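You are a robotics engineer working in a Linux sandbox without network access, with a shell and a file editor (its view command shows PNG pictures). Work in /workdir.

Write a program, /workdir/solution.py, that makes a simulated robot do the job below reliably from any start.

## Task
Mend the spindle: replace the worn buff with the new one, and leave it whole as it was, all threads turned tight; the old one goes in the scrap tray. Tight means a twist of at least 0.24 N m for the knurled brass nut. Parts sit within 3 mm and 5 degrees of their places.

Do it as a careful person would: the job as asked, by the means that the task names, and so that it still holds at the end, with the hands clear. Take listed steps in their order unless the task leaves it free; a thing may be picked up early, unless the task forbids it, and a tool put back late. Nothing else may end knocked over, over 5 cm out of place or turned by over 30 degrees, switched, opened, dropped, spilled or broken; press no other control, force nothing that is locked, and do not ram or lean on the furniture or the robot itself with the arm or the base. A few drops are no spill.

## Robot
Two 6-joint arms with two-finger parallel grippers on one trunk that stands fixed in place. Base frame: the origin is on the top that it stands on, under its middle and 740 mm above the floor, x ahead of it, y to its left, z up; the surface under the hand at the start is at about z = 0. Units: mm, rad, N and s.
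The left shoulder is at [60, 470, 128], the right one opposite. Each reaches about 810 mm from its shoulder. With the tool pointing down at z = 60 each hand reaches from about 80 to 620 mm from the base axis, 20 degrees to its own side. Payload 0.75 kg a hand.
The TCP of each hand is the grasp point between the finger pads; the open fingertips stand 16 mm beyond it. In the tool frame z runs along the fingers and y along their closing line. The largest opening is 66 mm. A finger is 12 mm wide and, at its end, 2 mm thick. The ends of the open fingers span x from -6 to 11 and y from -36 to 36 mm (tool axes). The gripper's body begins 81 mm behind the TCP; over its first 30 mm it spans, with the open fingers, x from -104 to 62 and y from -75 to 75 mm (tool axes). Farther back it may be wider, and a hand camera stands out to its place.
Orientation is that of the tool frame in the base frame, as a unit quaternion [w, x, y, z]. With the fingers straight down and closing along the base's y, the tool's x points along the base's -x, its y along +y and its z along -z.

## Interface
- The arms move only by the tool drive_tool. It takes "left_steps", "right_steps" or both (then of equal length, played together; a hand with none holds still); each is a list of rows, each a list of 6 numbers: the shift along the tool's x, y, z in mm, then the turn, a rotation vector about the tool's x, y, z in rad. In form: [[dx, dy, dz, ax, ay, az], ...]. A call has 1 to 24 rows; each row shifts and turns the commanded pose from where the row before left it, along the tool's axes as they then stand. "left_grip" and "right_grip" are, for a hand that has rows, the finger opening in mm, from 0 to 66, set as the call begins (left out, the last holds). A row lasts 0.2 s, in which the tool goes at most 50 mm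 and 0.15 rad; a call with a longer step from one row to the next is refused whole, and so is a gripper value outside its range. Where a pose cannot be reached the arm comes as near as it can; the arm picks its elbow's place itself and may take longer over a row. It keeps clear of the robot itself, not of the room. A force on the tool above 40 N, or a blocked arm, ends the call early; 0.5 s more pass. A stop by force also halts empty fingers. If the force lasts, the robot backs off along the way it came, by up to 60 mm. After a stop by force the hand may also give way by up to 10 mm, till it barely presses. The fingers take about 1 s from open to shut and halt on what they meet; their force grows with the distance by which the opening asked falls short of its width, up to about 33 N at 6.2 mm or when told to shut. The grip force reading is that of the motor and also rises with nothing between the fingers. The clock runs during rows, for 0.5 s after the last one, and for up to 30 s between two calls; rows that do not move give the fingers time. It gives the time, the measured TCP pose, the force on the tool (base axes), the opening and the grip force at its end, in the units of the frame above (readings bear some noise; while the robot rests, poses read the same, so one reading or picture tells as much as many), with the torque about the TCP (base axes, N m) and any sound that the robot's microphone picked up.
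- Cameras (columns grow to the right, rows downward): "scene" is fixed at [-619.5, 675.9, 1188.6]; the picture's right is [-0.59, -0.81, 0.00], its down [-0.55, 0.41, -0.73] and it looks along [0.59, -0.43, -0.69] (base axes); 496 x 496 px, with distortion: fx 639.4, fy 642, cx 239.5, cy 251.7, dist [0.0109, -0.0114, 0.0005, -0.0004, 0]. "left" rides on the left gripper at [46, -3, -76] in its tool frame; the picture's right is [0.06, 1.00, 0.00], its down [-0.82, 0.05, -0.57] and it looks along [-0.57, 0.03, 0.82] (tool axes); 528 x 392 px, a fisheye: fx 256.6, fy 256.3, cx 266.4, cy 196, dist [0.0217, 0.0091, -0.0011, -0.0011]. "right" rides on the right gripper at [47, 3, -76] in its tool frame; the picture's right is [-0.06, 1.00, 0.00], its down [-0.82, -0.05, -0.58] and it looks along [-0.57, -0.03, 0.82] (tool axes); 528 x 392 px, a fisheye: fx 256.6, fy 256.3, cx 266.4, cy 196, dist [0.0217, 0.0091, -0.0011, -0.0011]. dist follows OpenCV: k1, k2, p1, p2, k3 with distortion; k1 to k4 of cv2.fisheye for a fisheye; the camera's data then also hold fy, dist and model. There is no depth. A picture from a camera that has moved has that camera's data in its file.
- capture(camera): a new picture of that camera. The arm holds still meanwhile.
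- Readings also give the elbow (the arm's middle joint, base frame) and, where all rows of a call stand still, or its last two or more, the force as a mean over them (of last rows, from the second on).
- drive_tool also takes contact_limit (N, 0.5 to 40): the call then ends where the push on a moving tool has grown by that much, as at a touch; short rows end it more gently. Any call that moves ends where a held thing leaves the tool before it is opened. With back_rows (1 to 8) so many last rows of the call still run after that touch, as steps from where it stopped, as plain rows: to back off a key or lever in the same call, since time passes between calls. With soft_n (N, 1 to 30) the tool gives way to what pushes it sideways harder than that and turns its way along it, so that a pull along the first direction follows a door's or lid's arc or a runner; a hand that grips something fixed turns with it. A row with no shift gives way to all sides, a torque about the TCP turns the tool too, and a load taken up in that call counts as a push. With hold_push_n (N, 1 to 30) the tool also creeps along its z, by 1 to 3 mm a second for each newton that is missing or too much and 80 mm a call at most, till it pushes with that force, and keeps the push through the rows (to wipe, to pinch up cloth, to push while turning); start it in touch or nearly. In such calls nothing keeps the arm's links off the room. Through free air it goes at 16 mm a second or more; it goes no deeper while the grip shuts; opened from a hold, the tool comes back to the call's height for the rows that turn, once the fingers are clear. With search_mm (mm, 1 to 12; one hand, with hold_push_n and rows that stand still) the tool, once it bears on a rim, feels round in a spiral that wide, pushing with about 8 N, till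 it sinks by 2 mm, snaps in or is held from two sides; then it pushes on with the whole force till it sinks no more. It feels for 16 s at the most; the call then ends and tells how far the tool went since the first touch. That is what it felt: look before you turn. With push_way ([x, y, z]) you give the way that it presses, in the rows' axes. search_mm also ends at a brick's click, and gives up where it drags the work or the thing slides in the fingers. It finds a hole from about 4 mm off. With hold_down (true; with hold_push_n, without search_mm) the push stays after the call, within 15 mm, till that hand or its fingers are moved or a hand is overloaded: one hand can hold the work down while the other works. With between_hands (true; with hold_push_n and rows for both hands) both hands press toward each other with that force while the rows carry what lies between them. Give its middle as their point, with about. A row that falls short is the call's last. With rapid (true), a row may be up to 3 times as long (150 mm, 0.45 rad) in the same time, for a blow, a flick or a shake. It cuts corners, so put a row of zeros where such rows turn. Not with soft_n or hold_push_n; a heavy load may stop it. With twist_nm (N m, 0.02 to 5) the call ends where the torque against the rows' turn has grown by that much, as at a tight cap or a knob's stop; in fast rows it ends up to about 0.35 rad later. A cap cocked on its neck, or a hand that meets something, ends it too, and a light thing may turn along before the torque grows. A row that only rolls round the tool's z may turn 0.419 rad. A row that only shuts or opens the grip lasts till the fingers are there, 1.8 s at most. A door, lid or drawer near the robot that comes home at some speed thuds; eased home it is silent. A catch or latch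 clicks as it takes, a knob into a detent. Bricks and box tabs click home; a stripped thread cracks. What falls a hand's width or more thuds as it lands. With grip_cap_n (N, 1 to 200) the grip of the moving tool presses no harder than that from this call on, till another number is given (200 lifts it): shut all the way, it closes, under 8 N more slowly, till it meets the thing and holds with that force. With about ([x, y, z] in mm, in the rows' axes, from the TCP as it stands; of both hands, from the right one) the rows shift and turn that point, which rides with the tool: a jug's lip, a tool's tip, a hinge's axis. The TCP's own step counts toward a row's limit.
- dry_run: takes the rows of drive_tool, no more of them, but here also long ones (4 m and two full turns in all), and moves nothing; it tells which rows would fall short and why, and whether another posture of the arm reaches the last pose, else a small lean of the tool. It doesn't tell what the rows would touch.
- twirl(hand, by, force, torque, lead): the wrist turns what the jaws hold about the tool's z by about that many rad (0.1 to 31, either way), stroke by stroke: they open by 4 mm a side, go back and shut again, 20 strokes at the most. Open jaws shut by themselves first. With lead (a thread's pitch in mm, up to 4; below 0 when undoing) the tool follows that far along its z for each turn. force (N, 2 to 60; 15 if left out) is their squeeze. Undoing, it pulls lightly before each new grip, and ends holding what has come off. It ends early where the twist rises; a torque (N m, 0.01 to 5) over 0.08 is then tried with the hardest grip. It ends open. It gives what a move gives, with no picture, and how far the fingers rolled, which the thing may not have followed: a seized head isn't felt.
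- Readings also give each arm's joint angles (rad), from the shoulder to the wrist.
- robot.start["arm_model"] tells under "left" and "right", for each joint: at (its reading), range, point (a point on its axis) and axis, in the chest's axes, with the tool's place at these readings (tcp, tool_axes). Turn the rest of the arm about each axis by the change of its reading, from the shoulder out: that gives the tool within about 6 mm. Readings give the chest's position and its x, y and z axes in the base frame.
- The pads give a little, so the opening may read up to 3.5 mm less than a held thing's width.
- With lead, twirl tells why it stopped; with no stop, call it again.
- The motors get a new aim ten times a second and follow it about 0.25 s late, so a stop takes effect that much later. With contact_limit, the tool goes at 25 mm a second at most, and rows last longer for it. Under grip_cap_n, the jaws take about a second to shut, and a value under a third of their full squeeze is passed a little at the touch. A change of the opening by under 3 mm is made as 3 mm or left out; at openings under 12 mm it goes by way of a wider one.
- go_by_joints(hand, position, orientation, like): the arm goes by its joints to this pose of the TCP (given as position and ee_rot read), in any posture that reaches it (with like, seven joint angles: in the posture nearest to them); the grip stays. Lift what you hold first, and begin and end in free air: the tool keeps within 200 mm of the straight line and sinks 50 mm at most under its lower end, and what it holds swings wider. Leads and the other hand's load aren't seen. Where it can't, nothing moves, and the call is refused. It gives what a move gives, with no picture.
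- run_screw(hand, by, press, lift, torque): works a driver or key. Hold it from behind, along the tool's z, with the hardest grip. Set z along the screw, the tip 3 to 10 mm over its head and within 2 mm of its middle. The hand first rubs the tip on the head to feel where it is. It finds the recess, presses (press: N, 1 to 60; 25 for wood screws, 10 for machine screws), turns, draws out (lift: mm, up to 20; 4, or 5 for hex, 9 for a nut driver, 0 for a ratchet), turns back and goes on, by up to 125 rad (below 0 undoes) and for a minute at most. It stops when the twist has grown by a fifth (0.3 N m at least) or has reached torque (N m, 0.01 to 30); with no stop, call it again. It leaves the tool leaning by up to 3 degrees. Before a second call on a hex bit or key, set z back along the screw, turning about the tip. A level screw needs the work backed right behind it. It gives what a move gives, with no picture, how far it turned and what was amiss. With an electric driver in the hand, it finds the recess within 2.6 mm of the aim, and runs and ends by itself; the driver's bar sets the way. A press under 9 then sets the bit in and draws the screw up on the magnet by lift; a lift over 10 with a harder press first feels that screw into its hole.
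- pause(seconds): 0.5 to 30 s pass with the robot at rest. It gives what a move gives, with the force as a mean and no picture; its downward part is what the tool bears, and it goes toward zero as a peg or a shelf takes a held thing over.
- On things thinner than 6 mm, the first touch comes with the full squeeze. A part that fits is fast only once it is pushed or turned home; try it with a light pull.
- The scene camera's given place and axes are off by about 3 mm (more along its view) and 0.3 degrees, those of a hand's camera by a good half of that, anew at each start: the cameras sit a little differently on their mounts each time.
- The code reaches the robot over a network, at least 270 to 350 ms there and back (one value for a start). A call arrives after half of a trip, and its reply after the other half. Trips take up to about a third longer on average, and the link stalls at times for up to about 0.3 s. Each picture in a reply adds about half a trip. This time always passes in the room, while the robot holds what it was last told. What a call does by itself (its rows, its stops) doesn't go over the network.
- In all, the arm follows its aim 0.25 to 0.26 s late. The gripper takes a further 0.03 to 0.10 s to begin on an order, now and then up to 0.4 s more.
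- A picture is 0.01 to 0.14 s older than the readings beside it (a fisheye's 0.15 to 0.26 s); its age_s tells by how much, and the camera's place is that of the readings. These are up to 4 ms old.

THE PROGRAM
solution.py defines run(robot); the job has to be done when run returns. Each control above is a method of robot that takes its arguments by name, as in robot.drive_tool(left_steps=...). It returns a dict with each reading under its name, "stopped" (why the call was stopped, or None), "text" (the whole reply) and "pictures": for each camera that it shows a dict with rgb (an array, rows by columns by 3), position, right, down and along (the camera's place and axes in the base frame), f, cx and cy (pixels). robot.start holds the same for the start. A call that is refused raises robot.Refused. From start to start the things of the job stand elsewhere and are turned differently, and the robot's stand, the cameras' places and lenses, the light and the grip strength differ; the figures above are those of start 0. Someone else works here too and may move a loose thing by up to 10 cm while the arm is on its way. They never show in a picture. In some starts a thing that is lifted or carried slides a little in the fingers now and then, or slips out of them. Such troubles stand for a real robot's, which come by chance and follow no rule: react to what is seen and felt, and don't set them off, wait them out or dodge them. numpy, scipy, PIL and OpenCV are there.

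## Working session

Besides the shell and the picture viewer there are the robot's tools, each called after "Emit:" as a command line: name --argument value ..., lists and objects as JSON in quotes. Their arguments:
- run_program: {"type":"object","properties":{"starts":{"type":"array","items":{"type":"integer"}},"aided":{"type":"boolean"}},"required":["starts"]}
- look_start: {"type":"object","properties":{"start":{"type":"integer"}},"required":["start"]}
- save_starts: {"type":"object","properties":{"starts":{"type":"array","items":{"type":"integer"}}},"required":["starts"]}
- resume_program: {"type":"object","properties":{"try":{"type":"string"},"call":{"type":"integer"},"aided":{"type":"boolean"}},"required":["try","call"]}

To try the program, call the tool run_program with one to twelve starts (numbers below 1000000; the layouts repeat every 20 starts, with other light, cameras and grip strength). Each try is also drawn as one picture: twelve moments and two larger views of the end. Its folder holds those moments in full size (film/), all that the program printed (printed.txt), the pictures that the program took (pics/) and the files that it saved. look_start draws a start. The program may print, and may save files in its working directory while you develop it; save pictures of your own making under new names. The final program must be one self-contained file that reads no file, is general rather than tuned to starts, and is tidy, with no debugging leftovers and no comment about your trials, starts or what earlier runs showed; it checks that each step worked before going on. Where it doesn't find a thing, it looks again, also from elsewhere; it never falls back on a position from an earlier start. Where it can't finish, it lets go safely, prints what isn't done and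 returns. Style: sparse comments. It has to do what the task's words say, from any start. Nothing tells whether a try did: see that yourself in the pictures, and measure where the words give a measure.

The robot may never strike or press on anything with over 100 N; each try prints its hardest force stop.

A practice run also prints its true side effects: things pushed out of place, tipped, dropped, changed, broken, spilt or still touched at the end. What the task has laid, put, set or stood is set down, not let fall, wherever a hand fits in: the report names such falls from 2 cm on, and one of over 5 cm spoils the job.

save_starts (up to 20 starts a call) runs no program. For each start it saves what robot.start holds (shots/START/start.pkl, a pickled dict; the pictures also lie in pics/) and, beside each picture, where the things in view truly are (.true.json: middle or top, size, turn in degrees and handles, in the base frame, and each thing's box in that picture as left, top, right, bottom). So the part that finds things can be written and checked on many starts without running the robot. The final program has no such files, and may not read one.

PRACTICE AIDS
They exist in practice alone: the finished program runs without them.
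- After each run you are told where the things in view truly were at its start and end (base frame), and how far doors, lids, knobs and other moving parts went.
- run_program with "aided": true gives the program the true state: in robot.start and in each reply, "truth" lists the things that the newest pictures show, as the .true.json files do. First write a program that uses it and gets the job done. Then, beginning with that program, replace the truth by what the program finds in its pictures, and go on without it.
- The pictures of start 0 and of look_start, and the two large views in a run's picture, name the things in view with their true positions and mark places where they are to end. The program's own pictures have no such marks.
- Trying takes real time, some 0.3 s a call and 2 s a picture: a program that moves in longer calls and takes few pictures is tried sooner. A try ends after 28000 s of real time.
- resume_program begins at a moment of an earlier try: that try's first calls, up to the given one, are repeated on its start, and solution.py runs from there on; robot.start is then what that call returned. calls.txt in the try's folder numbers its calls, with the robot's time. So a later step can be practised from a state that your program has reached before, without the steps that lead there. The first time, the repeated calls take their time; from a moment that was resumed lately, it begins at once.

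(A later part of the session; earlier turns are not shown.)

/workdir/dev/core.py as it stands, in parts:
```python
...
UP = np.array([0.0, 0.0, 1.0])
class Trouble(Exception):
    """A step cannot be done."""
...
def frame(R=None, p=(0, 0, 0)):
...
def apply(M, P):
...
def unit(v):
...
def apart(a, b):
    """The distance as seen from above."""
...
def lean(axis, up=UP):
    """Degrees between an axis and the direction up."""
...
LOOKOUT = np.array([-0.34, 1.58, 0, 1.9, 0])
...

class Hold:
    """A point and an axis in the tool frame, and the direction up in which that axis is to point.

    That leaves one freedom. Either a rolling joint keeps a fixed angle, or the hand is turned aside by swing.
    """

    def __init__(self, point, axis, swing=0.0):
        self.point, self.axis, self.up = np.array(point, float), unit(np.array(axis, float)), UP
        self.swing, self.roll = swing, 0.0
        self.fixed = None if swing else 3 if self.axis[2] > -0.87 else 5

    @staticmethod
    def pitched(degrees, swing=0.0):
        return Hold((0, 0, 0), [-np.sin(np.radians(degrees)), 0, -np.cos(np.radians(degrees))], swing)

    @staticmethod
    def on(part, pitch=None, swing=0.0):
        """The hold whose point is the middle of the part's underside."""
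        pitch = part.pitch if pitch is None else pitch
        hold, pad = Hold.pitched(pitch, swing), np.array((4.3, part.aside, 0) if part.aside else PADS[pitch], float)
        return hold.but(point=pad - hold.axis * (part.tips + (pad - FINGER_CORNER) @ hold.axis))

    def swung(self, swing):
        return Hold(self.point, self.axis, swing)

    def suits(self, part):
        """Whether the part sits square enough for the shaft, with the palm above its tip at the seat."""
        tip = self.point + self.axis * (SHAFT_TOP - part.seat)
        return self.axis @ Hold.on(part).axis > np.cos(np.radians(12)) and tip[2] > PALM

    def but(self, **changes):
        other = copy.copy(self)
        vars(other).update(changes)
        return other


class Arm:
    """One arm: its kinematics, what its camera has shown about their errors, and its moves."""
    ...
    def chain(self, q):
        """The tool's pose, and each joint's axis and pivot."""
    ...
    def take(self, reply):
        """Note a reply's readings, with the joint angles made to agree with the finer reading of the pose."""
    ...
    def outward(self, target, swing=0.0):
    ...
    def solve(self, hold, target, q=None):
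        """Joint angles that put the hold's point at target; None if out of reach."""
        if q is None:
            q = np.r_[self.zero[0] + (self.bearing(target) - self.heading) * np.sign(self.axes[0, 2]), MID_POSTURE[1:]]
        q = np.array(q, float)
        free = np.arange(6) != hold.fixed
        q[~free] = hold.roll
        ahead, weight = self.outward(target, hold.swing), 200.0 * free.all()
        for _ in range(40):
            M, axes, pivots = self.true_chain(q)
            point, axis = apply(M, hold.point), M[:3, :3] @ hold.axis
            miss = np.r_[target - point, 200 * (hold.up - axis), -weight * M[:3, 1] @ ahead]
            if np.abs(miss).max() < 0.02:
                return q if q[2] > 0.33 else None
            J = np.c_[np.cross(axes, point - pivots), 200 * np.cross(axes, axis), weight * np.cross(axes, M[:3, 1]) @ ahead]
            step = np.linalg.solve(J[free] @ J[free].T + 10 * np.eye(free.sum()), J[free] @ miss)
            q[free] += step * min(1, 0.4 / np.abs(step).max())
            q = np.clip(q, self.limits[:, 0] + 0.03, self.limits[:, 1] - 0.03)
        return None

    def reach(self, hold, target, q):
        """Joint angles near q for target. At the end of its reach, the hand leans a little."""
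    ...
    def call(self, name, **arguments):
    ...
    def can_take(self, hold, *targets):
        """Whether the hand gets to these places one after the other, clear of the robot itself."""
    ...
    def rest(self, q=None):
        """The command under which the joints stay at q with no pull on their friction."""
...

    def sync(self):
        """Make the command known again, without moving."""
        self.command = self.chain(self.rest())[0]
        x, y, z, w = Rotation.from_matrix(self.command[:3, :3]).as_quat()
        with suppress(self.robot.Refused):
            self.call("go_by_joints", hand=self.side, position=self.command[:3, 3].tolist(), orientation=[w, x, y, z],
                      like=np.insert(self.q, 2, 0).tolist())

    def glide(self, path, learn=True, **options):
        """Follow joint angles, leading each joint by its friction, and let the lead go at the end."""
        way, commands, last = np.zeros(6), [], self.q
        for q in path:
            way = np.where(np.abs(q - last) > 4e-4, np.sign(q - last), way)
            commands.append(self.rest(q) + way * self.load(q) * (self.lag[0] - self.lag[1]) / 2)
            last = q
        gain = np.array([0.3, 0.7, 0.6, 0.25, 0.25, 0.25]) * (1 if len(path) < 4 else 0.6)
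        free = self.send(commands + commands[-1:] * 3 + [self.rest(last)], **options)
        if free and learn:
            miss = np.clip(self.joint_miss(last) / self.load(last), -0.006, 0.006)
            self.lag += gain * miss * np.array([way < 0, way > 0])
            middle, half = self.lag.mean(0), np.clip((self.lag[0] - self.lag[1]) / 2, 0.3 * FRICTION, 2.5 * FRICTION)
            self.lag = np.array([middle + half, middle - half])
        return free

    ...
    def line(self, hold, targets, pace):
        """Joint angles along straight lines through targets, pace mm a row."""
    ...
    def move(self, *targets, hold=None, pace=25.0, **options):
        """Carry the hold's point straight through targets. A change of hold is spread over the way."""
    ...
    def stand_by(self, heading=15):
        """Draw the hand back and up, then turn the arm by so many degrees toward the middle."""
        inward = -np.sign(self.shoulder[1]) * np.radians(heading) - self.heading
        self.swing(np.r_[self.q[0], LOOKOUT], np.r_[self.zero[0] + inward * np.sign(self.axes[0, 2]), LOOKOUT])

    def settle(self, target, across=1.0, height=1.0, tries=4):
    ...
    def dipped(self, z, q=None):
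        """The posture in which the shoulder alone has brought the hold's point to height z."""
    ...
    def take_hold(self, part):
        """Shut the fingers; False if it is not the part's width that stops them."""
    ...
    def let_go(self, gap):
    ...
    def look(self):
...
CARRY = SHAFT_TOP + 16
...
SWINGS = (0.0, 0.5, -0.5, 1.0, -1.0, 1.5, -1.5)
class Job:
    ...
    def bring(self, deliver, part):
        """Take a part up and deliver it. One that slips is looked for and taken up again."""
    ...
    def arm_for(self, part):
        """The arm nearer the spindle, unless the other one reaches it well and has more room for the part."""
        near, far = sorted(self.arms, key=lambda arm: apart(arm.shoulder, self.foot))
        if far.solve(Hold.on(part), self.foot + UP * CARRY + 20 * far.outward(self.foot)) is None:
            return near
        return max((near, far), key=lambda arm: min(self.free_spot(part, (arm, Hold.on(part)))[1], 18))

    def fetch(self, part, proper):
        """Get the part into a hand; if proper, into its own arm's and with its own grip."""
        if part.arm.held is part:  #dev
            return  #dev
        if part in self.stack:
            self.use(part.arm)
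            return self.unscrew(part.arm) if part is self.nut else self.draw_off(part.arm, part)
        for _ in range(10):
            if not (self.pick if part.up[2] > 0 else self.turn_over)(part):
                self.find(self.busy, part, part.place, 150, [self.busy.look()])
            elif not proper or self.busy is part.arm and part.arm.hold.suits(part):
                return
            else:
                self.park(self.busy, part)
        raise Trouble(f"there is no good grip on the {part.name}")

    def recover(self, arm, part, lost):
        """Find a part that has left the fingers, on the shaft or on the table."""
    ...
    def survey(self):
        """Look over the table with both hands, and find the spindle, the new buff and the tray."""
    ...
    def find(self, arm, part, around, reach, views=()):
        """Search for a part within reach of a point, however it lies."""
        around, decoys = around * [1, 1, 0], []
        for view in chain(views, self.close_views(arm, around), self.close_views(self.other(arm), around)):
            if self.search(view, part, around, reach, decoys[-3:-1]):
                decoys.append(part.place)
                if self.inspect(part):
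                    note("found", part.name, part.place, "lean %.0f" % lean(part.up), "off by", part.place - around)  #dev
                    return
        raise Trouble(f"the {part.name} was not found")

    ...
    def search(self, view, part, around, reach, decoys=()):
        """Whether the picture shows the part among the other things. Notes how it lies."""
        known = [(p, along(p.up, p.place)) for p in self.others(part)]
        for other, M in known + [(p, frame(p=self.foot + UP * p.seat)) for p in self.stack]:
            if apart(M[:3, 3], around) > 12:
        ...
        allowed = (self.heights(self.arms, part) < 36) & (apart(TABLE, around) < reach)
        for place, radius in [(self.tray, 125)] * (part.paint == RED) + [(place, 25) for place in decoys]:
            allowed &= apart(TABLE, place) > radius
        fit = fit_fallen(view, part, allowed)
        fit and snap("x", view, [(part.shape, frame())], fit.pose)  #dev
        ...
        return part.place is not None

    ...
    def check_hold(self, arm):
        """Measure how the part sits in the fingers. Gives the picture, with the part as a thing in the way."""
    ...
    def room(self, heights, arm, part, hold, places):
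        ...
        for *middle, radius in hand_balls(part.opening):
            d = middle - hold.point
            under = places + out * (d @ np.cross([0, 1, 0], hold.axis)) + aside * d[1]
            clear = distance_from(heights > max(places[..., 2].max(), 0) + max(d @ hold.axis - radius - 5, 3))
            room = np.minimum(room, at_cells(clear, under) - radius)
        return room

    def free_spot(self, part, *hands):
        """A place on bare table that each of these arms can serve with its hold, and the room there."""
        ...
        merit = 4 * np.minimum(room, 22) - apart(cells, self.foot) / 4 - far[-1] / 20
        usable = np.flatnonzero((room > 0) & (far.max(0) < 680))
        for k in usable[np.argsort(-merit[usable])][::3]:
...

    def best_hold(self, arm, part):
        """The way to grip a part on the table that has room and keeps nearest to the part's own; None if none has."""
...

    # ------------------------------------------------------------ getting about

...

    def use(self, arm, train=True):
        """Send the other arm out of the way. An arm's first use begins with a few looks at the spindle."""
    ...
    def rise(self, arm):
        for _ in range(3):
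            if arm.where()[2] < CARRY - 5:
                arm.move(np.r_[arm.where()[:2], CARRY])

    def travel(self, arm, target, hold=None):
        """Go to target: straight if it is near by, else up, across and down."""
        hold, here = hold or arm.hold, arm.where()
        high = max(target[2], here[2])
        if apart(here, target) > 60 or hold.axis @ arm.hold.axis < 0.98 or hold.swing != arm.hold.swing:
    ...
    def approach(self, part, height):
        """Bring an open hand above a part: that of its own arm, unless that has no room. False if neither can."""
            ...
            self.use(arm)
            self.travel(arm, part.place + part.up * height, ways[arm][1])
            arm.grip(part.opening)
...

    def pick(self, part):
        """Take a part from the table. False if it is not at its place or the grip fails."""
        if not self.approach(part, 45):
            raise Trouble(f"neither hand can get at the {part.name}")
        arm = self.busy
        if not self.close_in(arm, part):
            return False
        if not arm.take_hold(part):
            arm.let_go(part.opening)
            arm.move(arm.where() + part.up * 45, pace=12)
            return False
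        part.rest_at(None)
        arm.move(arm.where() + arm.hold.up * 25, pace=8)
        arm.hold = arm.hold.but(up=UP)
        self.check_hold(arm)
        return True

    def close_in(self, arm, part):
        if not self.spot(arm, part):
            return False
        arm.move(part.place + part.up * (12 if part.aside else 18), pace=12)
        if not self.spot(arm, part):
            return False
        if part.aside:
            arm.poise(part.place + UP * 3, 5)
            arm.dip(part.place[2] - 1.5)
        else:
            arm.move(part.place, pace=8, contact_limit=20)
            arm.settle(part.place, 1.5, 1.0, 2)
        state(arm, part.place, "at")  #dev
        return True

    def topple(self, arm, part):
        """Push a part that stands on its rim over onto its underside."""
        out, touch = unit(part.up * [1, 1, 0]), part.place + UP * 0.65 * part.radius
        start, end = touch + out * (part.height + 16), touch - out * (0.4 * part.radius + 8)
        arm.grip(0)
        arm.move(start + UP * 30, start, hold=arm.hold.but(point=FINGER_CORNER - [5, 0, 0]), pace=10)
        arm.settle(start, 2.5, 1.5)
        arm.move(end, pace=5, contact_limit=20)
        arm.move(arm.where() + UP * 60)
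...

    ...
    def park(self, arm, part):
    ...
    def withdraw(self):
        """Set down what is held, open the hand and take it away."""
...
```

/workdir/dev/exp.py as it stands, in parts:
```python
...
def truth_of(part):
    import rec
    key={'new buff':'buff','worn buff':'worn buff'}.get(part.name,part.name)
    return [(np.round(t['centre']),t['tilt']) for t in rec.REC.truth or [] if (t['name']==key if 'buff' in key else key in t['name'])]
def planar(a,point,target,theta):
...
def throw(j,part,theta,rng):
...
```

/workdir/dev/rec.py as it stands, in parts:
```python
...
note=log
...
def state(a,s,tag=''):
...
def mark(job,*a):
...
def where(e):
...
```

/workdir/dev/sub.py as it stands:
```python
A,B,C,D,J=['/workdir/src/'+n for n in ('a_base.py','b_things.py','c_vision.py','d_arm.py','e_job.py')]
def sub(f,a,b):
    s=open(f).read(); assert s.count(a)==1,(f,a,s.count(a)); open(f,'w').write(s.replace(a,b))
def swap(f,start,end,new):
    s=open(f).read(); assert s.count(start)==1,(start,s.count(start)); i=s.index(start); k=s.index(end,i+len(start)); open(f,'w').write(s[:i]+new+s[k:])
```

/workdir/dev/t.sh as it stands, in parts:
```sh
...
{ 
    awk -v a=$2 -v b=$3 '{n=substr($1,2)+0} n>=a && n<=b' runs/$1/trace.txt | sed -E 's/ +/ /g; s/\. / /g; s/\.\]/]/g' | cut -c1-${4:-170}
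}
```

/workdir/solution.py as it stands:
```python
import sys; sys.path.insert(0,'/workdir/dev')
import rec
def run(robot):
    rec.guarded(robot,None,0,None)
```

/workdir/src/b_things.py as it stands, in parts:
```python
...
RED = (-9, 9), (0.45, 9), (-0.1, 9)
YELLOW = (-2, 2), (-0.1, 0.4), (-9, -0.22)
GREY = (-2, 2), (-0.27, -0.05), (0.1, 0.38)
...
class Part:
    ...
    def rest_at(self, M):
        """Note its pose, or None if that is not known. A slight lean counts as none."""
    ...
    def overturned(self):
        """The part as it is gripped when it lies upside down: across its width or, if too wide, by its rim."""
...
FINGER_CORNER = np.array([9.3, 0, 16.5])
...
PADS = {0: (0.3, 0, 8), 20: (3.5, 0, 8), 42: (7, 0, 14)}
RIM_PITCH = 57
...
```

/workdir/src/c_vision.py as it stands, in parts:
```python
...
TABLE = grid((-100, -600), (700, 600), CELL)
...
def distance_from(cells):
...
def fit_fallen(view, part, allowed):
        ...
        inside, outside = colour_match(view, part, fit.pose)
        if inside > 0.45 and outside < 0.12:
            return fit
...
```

```bash
cd /workdir && python3 - <<'E'
import sys; sys.path.insert(0,'dev')
from sub import *
sub(C,'if inside > 0.45 and outside < 0.12:','if inside + fit.support > 1.18 and inside > 0.28 and outside < 0.12:')
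sub(B,'YELLOW = (-2, 2), (-0.1, 0.4), (-9, -0.22)','YELLOW = (-2, 2), (-0.1, 0.4), (-9, -0.2)')
sub(J,'''        for place, radius in [(self.tray, 125)] * (part.paint == RED) + [(place, 25) for place in decoys]:
            allowed &= apart(TABLE, place) > radius
''','''        allowed &= sum(apart(TABLE, place) < 25 for place in decoys) < 2
        if part.paint == RED:
            allowed &= apart(TABLE, self.tray) > 125
''')
sub(J,'decoys[-3:-1]','decoys')
# holds
swap(D,'class Hold:','    def suits(','''class Hold:
    """A point and an axis in the tool frame, and the direction up in which that axis is to point.

    That leaves one freedom. Either a rolling joint keeps a fixed angle, or the hand is turned aside by swing.
    """

    def __init__(self, point, axis, swing=0.0, side=(0, 1, 0)):
        self.point, self.axis, self.up = np.array(point, float), unit(np.array(axis, float)), UP
        self.swing, self.roll, self.side = swing, 0.0, np.array(side, float)
        self.fixed = None if swing else 3 if self.axis[2] > -0.87 else 5

    @staticmethod
    def pitched(degrees, swing=0.0):
        return Hold((0, 0, 0), [-np.sin(np.radians(degrees)), 0, -np.cos(np.radians(degrees))], swing)

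    @staticmethod
    def edgewise(degrees, way, swing=0.0):
        """Pitched with one finger above the other; way says which."""
        return Hold((0, 0, 0), [0, way * np.sin(np.radians(degrees)), -np.cos(np.radians(degrees))], swing, (way, 0, 0))

    @staticmethod
    def on(part, pitch=None, swing=0.0):
        """The hold whose point is the middle of the part's underside."""
        pitch = part.pitch if pitch is None else pitch
        hold, pad = Hold.pitched(pitch, swing), np.array(PADS[pitch], float)
        return hold.but(point=pad - hold.axis * (part.tips + (pad - FINGER_CORNER) @ hold.axis))

    @property
    def axes(self):
        """As rows: the ways ahead, to the left and up, in the tool frame."""
        ahead = unit(np.cross(self.side, self.axis))
        return np.array([ahead, np.cross(self.axis, ahead), self.axis])

    def swung(self, swing):
        return Hold(self.point, self.axis, swing, self.side)

''')
sub(D,'''            point, axis = apply(M, hold.point), M[:3, :3] @ hold.axis
            miss = np.r_[target - point, 200 * (hold.up - axis), -weight * M[:3, 1] @ ahead]
''','''            point, axis, side = apply(M, hold.point), M[:3, :3] @ hold.axis, M[:3, :3] @ hold.side
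            miss = np.r_[target - point, 200 * (hold.up - axis), -weight * side @ ahead]
''')
sub(D,'weight * np.cross(axes, M[:3, 1]) @ ahead]','weight * np.cross(axes, side) @ ahead]')
sub(J,'''            d = middle - hold.point
            under = places + out * (d @ np.cross([0, 1, 0], hold.axis)) + aside * d[1]
            clear = distance_from(heights > max(places[..., 2].max(), 0) + max(d @ hold.axis - radius - 5, 3))
''','''            d = hold.axes @ (middle - hold.point)
            under = places + out * d[0] + aside * d[1]
            clear = distance_from(heights > max(places[..., 2].max(), 0) + max(d[2] - radius - 5, 3))
''')
swap(J,'    def best_hold(self','    # ------------------------------------------------------------ getting','''    def grips(self, arm, part, swing):
        """The holds for a part on the table with the hand turned aside by swing, and how awkward each is."""
        if part.pitch != RIM_PITCH:
            for pitch in part.pitches:
                awkward = 4 * (pitch != part.pitch) + 6 * (pitch > 20 and (swing != 0) + (part.pitch <= 20))
                yield awkward, Hold.on(part, pitch, swing).but(up=part.up)
            return
        out = arm.outward(part.place, swing)
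        rim = part.up * (part.height - part.width) - part.radius * unit(out - part.up * (out @ part.up))
        tip = np.array([out, np.cross(UP, out), UP]) @ (rim + 11 * out - 7 * UP)
        for way in (1, -1) if part.place[2] + tip[2] > 3 else ():
            hold = Hold.edgewise(RIM_PITCH, way, swing)
            yield 0, hold.but(point=[4.3, -way * part.opening / 2, 16.5] - tip @ hold.axes)

    def best_hold(self, arm, part):
        """The way to grip a part on the table that has room and keeps nearest to the part's own; None if none has."""
        heights, ways = self.heights([arm], part), []
        for swing in SWINGS:
            for awkward, hold in self.grips(arm, part, swing):
                room = self.room(heights, arm, part, hold, part.place)
                if room > -20:
                    ways.append((max(0, 8 - room) + 8 * abs(swing) + awkward, len(ways), hold))
        for cost, _, hold in sorted(ways):
            if arm.can_take(hold, part.place + UP * CARRY, part.place + hold.up * 45, part.place - UP * 3):
                note("way", arm.side, "%.0f deg" % (180 - lean(hold.axis)), hold.swing, "cost %.0f" % cost)  #dev
                return cost, hold
        return np.inf, None

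''')
sub(J,'self.travel(arm, part.place + part.up * height, ways[arm][1])','self.travel(arm, part.place + ways[arm][1].up * height, ways[arm][1])')
swap(J,'    def pick(self, part)','    def topple(','''    def pick(self, part):
        """Take a part from the table. False if it is not at its place or the grip fails."""
        if not self.approach(part, 45):
            raise Trouble(f"neither hand can get at the {part.name}")
        arm = self.busy
        if not self.spot(arm, part):
            return False
        arm.move(part.place + part.up * 18, pace=12)
        if not self.spot(arm, part):
            return False
        arm.move(part.place, pace=8, contact_limit=20)
        arm.settle(part.place, 1.5, 1.0, 2)
        state(arm, part.place, "at")  #dev
        if not arm.take_hold(part):
            arm.let_go(part.opening)
            arm.move(arm.where() + part.up * 45, pace=12)
            return False
        part.rest_at(None)
        arm.move(arm.where() + arm.hold.up * 25, pace=8)
        arm.hold = arm.hold.but(up=UP)
        self.check_hold(arm)
        return True

    def flip(self, part):
        """Take a disc that lies upside down by its rim, roll the wrist half a turn and lay it down again."""
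        twin = part.overturned()
        if not self.approach(twin, 70):
            raise Trouble(f"neither hand can get at the {part.name}")
        arm = self.busy
        out, way = arm.outward(twin.place, arm.hold.swing), arm.hold.side[0]
        arm.move(twin.place - 22 * out + 70 * UP, twin.place - 22 * out + 12 * UP, pace=12)
        if not self.spot(arm, twin):
            return False
        arm.move(twin.place - 22 * out, pace=6, contact_limit=20)
        arm.settle(twin.place - 22 * out, 2, 1.5, 2)
        arm.move(twin.place, pace=6, contact_limit=20)
        state(arm, twin.place, "under")  #dev
        arm.move(twin.place + 8 * out + 20 * UP, pace=5, gap=twin.width + 12)
        if not arm.take_hold(twin):
            arm.let_go(twin.opening)
            arm.move(arm.where() - 35 * out, pace=8)
            return False
        part.rest_at(None)
        arm.move(arm.where() + UP * 220)
        # The far rim meets the table first, and the near one follows the lower finger down.
        hold = Hold.edgewise(RIM_PITCH + 6, -way)
        hold.point = np.array([4.3, way * twin.width / 2, 6 + 2 * part.radius]) - part.radius * hold.axes[0]
        spot = self.free_spot(twin, (arm, hold))[0]
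        spot = twin.place * [1, 1, 0] if spot is None else spot
        arm.swing(arm.line(hold, [twin.place + UP * 220], 999)[-1])
        arm.hold = hold
        self.travel(arm, spot + UP * 20)
        arm.move(spot, pace=5, contact_limit=12)
        state(arm, spot, "laid")  #dev
        part.place = spot
        arm.let_go(66)
        arm.move(arm.where() - 35 * arm.outward(spot), pace=5)
        return False

''')
sub(J,'''            if not (self.pick if part.up[2] > 0 else self.turn_over)(part):
''','''            take = self.pick if part.up[2] > 0 else self.flip if part.radius > 30 else self.turn_over
            if not take(part):
''')
sub(J,'''                self.find(self.busy, part, part.place, 150, [self.busy.look()])
            elif not proper or self.busy is part.arm and part.arm.hold.suits(part):
                return
            else:
                self.park(self.busy, part)
''','''                self.find(self.busy, part, part.place, 150, [self.busy.look()])
                continue
            if part is not self.worn and self.serves(self.busy, part):
                part.arm = self.busy
            if not proper or self.busy is part.arm and part.arm.hold.suits(part):
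                return
            self.park(self.busy, part)
''')
sub(J,'''        if far.solve(Hold.on(part), self.foot + UP * CARRY + 20 * far.outward(self.foot)) is None:
            return near
''','''        if not self.serves(far, part):
            return near
''')
sub(J,'''    def fetch(self, part, proper):''','''    def serves(self, arm, part):
        return arm.solve(Hold.on(part), self.foot + UP * CARRY + 20 * arm.outward(self.foot)) is not None

    def fetch(self, part, proper):''')
sub(J,'''            if arm.where()[2] < CARRY - 5:
                arm.move(np.r_[arm.where()[:2], CARRY])
''','''            if arm.where()[2] < CARRY - 5:
                above = np.r_[arm.where()[:2], CARRY]
                if arm.reach(arm.hold, above, arm.q) is None:
                    arm.swing(arm.dipped(CARRY))
                else:
                    arm.move(above)
''')
sub(J,'usable = np.flatnonzero((room > 0) & (far.max(0) < 680))','usable = np.flatnonzero((room > -5) & (far.max(0) < 680))')
sub(D,'''        self.swing(np.r_[self.q[0], LOOKOUT], np.r_[self.zero[0] + inward * np.sign(self.axes[0, 2]), LOOKOUT])
''','''        q = np.r_[self.zero[0] + inward * np.sign(self.axes[0, 2]), LOOKOUT]
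        if not self.swing(np.r_[self.q[0], LOOKOUT], q):
            self.sync(q)
''')
swap(D,'    def sync(self)','    def glide(','''    def sync(self, q=None):
        """Make the command known again: that for staying put or, by the joints, for another posture."""
        self.command, goal = self.chain(self.rest())[0], self.chain(self.rest(q))[0]
        x, y, z, w = Rotation.from_matrix(goal[:3, :3]).as_quat()
        with suppress(self.robot.Refused):
            self.call("go_by_joints", hand=self.side, position=goal[:3, 3].tolist(), orientation=[w, x, y, z],
                      like=np.insert(self.q if q is None else q, 2, 0).tolist())
            self.command = goal

''')
E
grep -n "aside" src/*.py | cut -c1-150; python3 dev/build.py; ls runs/029_start4/state_3*; grep -n "^32[3-7] " runs/029_start4/calls.txt
```

```text
src/c_vision.py:132:        for aside in (-1.2, 0, 1.2):
src/c_vision.py:133:            at = (uv + aside * normals[:, ::-1] * [-1, 1])[:, None] + s[:, None] * normals[:, None]
src/d_arm.py:22:    That leaves one freedom. Either a rolling joint keeps a fixed angle, or the hand is turned aside by swing.
src/e_job.py:152:        for back, aside in ((120, 0), (60, 90), (60, -90), (200, 0)):
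src/e_job.py:153:            target = arm.shoulder * [1, 1, 0] + out * np.clip(far - back, 210, 440) + np.cross(UP, out) * aside
src/e_job.py:308:        aside, room = np.cross(UP, out), np.inf
src/e_job.py:311:            under = places + out * d[0] + aside * d[1]
src/e_job.py:334:        """The holds for a part on the table with the hand turned aside by swing, and how awkward each is."""
src/e_job.py:632:        aside = np.cross(UP, arm.outward(self.foot)) * side * (part.radius + 16)
src/e_job.py:633:        self.travel(arm, self.foot + aside + UP * CARRY, arm.hold.swung(0))
runs/029_start4/state_312.pkl
runs/029_start4/state_325.pkl
323:323 733.0 s drive_tool
324:324 734.0 s drive_tool
325:325 734.3 s capture
326:326 737.8 s dry_run
327:327 740.4 s drive_tool
```

```bash
cd /workdir && cat >> dev/exp.py <<'E'

def cycle(j,part,theta,rng):
    import rec
    try:
        if throw(j,part,theta,rng):
            j.recover(j.busy,part,j.lost); note('RECOVERED',part.name,part.place+part.up*part.height/2,'%.0f'%lean(part.up),truth_of(part))
            mark(j,'recovered',part.name)
            j.bring(Job.park,part); note('PARKED',part.name,truth_of(part))
        return True
    except Trouble as e:
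        note('FAILED',part.name,e,rec.where(e)[-3:],truth_of(part)); j.withdraw()
def drops2(j):
    rng=np.random.default_rng(int(abs(j.left.q[0]*1e5+j.right.q[1]*1e6))%99991)
    j.survey(); j.new.arm,j.worn.arm=j.arms
    for k in range(2):
        if not cycle(j,j.new,rng.choice([95,105,115]),rng): break
    j.use(None)
E
sed -i "s/    return \[(np.round(t\['centre'\]),t\['tilt'\])/    return [([int(c) for c in t['centre']],t['tilt'])/" dev/exp.py; python3 dev/build.py drops2
```

```text
(no output)
```

Emit:
run_program --starts '[0,2,4,7,17,19]' --aided true

```text
start 0: the program ran to its end; ended at 426 s after 176 calls; force stops 0; side effects: none; picture: runs/030_start0/film.png
truly, at the start (base frame, mm): buff middle [104.0, 108.0, 16.0], turned -61.0 degrees; round horsehair brush middle [260.0, 0.0, 88.0], turned -90.0 degrees; felt burnisher middle [260.0, 0.0, 134.0], turned -90.0 degrees; clamping flange middle [260.0, 0.0, 155.0], turned -90.0 degrees; knurled brass nut middle [260.0, 0.0, 170.0], turned -90.0 degrees; worn buff middle [260.0, 0.0, 56.0], turned -90.0 degrees; scrap tray top [270.0, -330.0, 4.0], turned -90.0 degrees; leaflet middle [445.0, 340.0, 133.0], turned -86.0 degrees; scrap tray middle [270.0, -330.0, 18.0], turned -90.0 degrees
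truly, at the end (base frame, mm): buff middle [138.0, -9.0, 16.0], turned -107.0 degrees; round horsehair brush middle [260.0, 0.0, 88.0], turned -90.0 degrees; felt burnisher middle [260.0, 0.0, 134.0], turned -90.0 degrees; clamping flange middle [260.0, 0.0, 155.0], turned -90.0 degrees; knurled brass nut middle [260.0, 0.0, 170.0], turned -90.0 degrees; worn buff middle [260.0, 0.0, 56.0], turned -90.0 degrees; scrap tray top [270.0, -330.0, 4.0], turned -90.0 degrees; leaflet middle [445.0, 340.0, 133.0], turned -86.0 degrees; scrap tray middle [270.0, -330.0, 18.0], turned -90.0 degrees
the new buff slipped away

start 2: the program ran to its end; ended at 249 s after 91 calls; force stops 0; side effects: none; picture: runs/030_start2/film.png
truly, at the start (base frame, mm): buff middle [248.0, 323.0, 16.0], turned -81.0 degrees; round horsehair brush middle [210.0, 50.0, 88.0], turned -90.0 degrees; felt burnisher middle [210.0, 50.0, 134.0], turned -90.0 degrees; clamping flange middle [210.0, 50.0, 155.0], turned -90.0 degrees; knurled brass nut middle [210.0, 50.0, 170.0], turned -90.0 degrees; worn buff middle [210.0, 50.0, 56.0], turned -90.0 degrees; scrap tray top [220.0, -280.0, 4.0], turned -90.0 degrees; leaflet middle [503.0, 218.0, 133.0], turned -105.0 degrees; scrap tray middle [220.0, -280.0, 18.0], turned -90.0 degrees
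truly, at the end (base frame, mm): buff middle [310.0, 106.0, 44.0], turned -165.0 degrees; round horsehair brush middle [210.0, 50.0, 88.0], turned -90.0 degrees; spindle spacer middle [210.0, 50.0, 112.0], turned -90.0 degrees; felt burnisher middle [210.0, 50.0, 134.0], turned -90.0 degrees; clamping flange middle [210.0, 50.0, 155.0], turned -90.0 degrees; knurled brass nut middle [210.0, 50.0, 170.0], turned -90.0 degrees; worn buff middle [210.0, 50.0, 56.0], turned -90.0 degrees; scrap tray top [220.0, -280.0, 4.0], turned -90.0 degrees; scrap tray middle [220.0, -280.0, 18.0], turned -90.0 degrees; leaflet middle [503.0, 218.0, 133.0], turned -105.0 degrees

start 4: the program ran to its end; ended at 235 s after 94 calls; force stops 0; side effects: none; picture: runs/030_start4/film.png
truly, at the start (base frame, mm): buff middle [175.0, 236.0, 16.0], turned 46.0 degrees; round horsehair brush middle [310.0, 100.0, 88.0], turned -90.0 degrees; felt burnisher middle [310.0, 100.0, 134.0], turned -90.0 degrees; clamping flange middle [310.0, 100.0, 155.0], turned -90.0 degrees; knurled brass nut middle [310.0, 100.0, 170.0], turned -90.0 degrees; worn buff middle [310.0, 100.0, 56.0], turned -90.0 degrees; scrap tray top [320.0, -230.0, 4.0], turned -90.0 degrees; scrap tray middle [320.0, -230.0, 18.0], turned -90.0 degrees; leaflet middle [488.0, 500.0, 133.0], turned -95.0 degrees
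truly, at the end (base frame, mm): buff middle [177.0, 49.0, 16.0], turned -12.0 degrees; round horsehair brush middle [310.0, 100.0, 88.0], turned -90.0 degrees; felt burnisher middle [310.0, 100.0, 134.0], turned -90.0 degrees; clamping flange middle [310.0, 100.0, 155.0], turned -90.0 degrees; knurled brass nut middle [310.0, 100.0, 170.0], turned -90.0 degrees; worn buff middle [310.0, 100.0, 56.0], turned -90.0 degrees; scrap tray top [320.0, -230.0, 4.0], turned -90.0 degrees; leaflet middle [488.0, 500.0, 133.0], turned -95.0 degrees; scrap tray middle [320.0, -230.0, 18.0], turned -90.0 degrees

start 7: the program ran to its end; ended at 279 s after 104 calls; force stops 0; side effects: none; picture: runs/030_start7/film.png
truly, at the start (base frame, mm): buff middle [335.0, 142.0, 16.0], turned -19.0 degrees; round horsehair brush middle [310.0, 0.0, 88.0], turned -90.0 degrees; felt burnisher middle [310.0, 0.0, 134.0], turned -90.0 degrees; clamping flange middle [310.0, 0.0, 155.0], turned -90.0 degrees; knurled brass nut middle [310.0, 0.0, 170.0], turned -90.0 degrees; worn buff middle [310.0, 0.0, 56.0], turned -90.0 degrees; scrap tray top [320.0, -330.0, 4.0], turned -90.0 degrees; scrap tray middle [320.0, -330.0, 18.0], turned -90.0 degrees; leaflet middle [555.0, 266.0, 133.0], turned -78.0 degrees
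truly, at the end (base frame, mm): buff middle [123.0, 23.0, 45.0], turned 39.0 degrees; round horsehair brush middle [310.0, 0.0, 88.0], turned -90.0 degrees; spindle spacer middle [310.0, 0.0, 112.0], turned -90.0 degrees; felt burnisher middle [310.0, 0.0, 134.0], turned -90.0 degrees; clamping flange middle [310.0, 0.0, 155.0], turned -90.0 degrees; knurled brass nut middle [310.0, 0.0, 170.0], turned -90.0 degrees; worn buff middle [310.0, 0.0, 56.0], turned -90.0 degrees; scrap tray top [320.0, -330.0, 4.0], turned -90.0 degrees; scrap tray middle [320.0, -330.0, 18.0], turned -90.0 degrees; leaflet middle [555.0, 266.0, 133.0], turned -78.0 degrees

start 17: the program ran to its end; ended at 257 s after 95 calls; force stops 0; side effects: none; picture: runs/030_start17/film.png
truly, at the start (base frame, mm): buff middle [175.0, 252.0, 16.0], turned 124.0 degrees; round horsehair brush middle [310.0, -50.0, 88.0], turned -90.0 degrees; felt burnisher middle [310.0, -50.0, 134.0], turned -90.0 degrees; clamping flange middle [310.0, -50.0, 155.0], turned -90.0 degrees; knurled brass nut middle [310.0, -50.0, 170.0], turned -90.0 degrees; worn buff middle [310.0, -50.0, 56.0], turned -90.0 degrees; scrap tray top [320.0, -380.0, 4.0], turned -90.0 degrees; scrap tray middle [320.0, -380.0, 18.0], turned -90.0 degrees
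truly, at the end (base frame, mm): buff middle [137.0, -38.0, 45.0], turned -176.0 degrees; round horsehair brush middle [310.0, -50.0, 88.0], turned -90.0 degrees; felt burnisher middle [310.0, -50.0, 134.0], turned -90.0 degrees; clamping flange middle [310.0, -50.0, 155.0], turned -90.0 degrees; knurled brass nut middle [310.0, -50.0, 170.0], turned -90.0 degrees; worn buff middle [310.0, -50.0, 56.0], turned -90.0 degrees; scrap tray top [320.0, -380.0, 4.0], turned -90.0 degrees; scrap tray middle [320.0, -380.0, 18.0], turned -90.0 degrees; leaflet middle [512.0, 142.0, 133.0], turned -93.0 degrees

start 19: the program ran to its end; ended at 291 s after 128 calls; force stops 0; side effects: none; picture: runs/030_start19/film.png
truly, at the start (base frame, mm): buff middle [40.0, 242.0, 16.0], turned -115.0 degrees; round horsehair brush middle [310.0, 150.0, 88.0], turned -90.0 degrees; felt burnisher middle [310.0, 150.0, 134.0], turned -90.0 degrees; clamping flange middle [310.0, 150.0, 155.0], turned -90.0 degrees; knurled brass nut middle [310.0, 150.0, 170.0], turned -90.0 degrees; worn buff middle [310.0, 150.0, 56.0], turned -90.0 degrees; scrap tray top [320.0, -180.0, 4.0], turned -90.0 degrees; leaflet middle [499.0, 556.0, 133.0], turned -81.0 degrees; scrap tray middle [320.0, -180.0, 18.0], turned -90.0 degrees
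truly, at the end (base frame, mm): buff middle [301.0, 303.0, 16.0], turned -53.0 degrees; round horsehair brush middle [310.0, 150.0, 88.0], turned -90.0 degrees; spindle spacer middle [310.0, 150.0, 112.0], turned -90.0 degrees; felt burnisher middle [310.0, 150.0, 134.0], turned -90.0 degrees; clamping flange middle [310.0, 150.0, 155.0], turned -90.0 degrees; knurled brass nut middle [310.0, 150.0, 170.0], turned -90.0 degrees; worn buff middle [310.0, 150.0, 56.0], turned -90.0 degrees; scrap tray top [320.0, -180.0, 4.0], turned -90.0 degrees; leaflet middle [499.0, 556.0, 133.0], turned -81.0 degrees; scrap tray middle [320.0, -180.0, 18.0], turned -90.0 degrees
```

```bash
cd /workdir; for s in 0 2 4 7 17 19; do echo "--- $s"; grep -E "DROPPED|RECOVERED|PARKED|FAILED|under|laid|  # drive|slipped" runs/030_start$s/trace.txt | sed -E 's/ [0-9]+s\]/]/; s/ +/ /g' | cut -c1-170; done
```

```text
--- 0
[37] # drive_tool None ['heard: thud']
[42] DROPPED new buff 115 [140. -60. 0.] [([160, -118, 16], 0)]
[51] RECOVERED new buff [ 160.6 -122.41 16.51] 0 [([160, -118, 16], 0)]
[72] PARKED new buff [([193, 140, 16], 0)]
[90] # drive_tool None ['heard: thud']
[95] DROPPED new buff 105 [130. 30. 0.] [([135, -9, 16], 0)]
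[104] RECOVERED new buff [136. -12.65 16.56] 0 [([135, -9, 16], 0)]
[118] # drive_tool stopped in row 6 (left hand): the held thing left the tool; the commanded pose is now the []
[119] == slipped
[172] FAILED new buff the new buff was not found [('bring', 1080), ('recover', 1123), ('find', 1205)] [([138, -9, 16], 0)]
--- 2
[38] # drive_tool None ['heard: thud']
[43] DROPPED new buff 115 [295. 95. 0.] [([310, 106, 44], 97)]
[86] FAILED new buff the new buff was not found [('recover', 1123), ('find', 1205)] [([310, 106, 44], 97)]
--- 4
[37] # drive_tool None ['heard: thud']
[41] DROPPED new buff 95 [175. -35. 0.] [([177, 49, 16], 180)]
[90] FAILED new buff the new buff was not found [('recover', 1123), ('find', 1205)] [([177, 49, 16], 180)]
--- 7
[37] # drive_tool None ['heard: thud']
[42] DROPPED new buff 115 [115. 25. 0.] [([123, 23, 45], 97)]
[100] FAILED new buff the new buff was not found [('recover', 1123), ('find', 1205)] [([123, 23, 45], 97)]
--- 17
[37] # drive_tool None ['heard: thud']
[42] DROPPED new buff 115 [130. -25. 0.] [([137, -38, 45], 90)]
[91] FAILED new buff the new buff was not found [('recover', 1123), ('find', 1205)] [([137, -38, 45], 90)]
--- 19
[38] # drive_tool None ['heard: thud']
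[43] DROPPED new buff 115 [140. -35. 0.] [([148, -98, 16], 0)]
[52] RECOVERED new buff [150.58 -95.66 16.89] 0 [([148, -98, 16], 0)]
[73] PARKED new buff [([302, 303, 16], 0)]
[91] # drive_tool None ['heard: thud']
[96] DROPPED new buff 115 [165. 40. 0.] [([166, -23, 16], 0)]
[105] RECOVERED new buff [169.11 -20.44 16.27] 0 [([166, -23, 16], 0)]
[126] PARKED new buff [([301, 303, 16], 0)]
```

```bash
cd /workdir && ls && wc -c src/*
```

```text
dev
pics
runs
shots
solution.py
src
src_026
src_029
src_old1
start0
view
 7083 src/a_base.py
 5779 src/b_things.py
16180 src/c_vision.py
19435 src/d_arm.py
39207 src/e_job.py
87684 total
```

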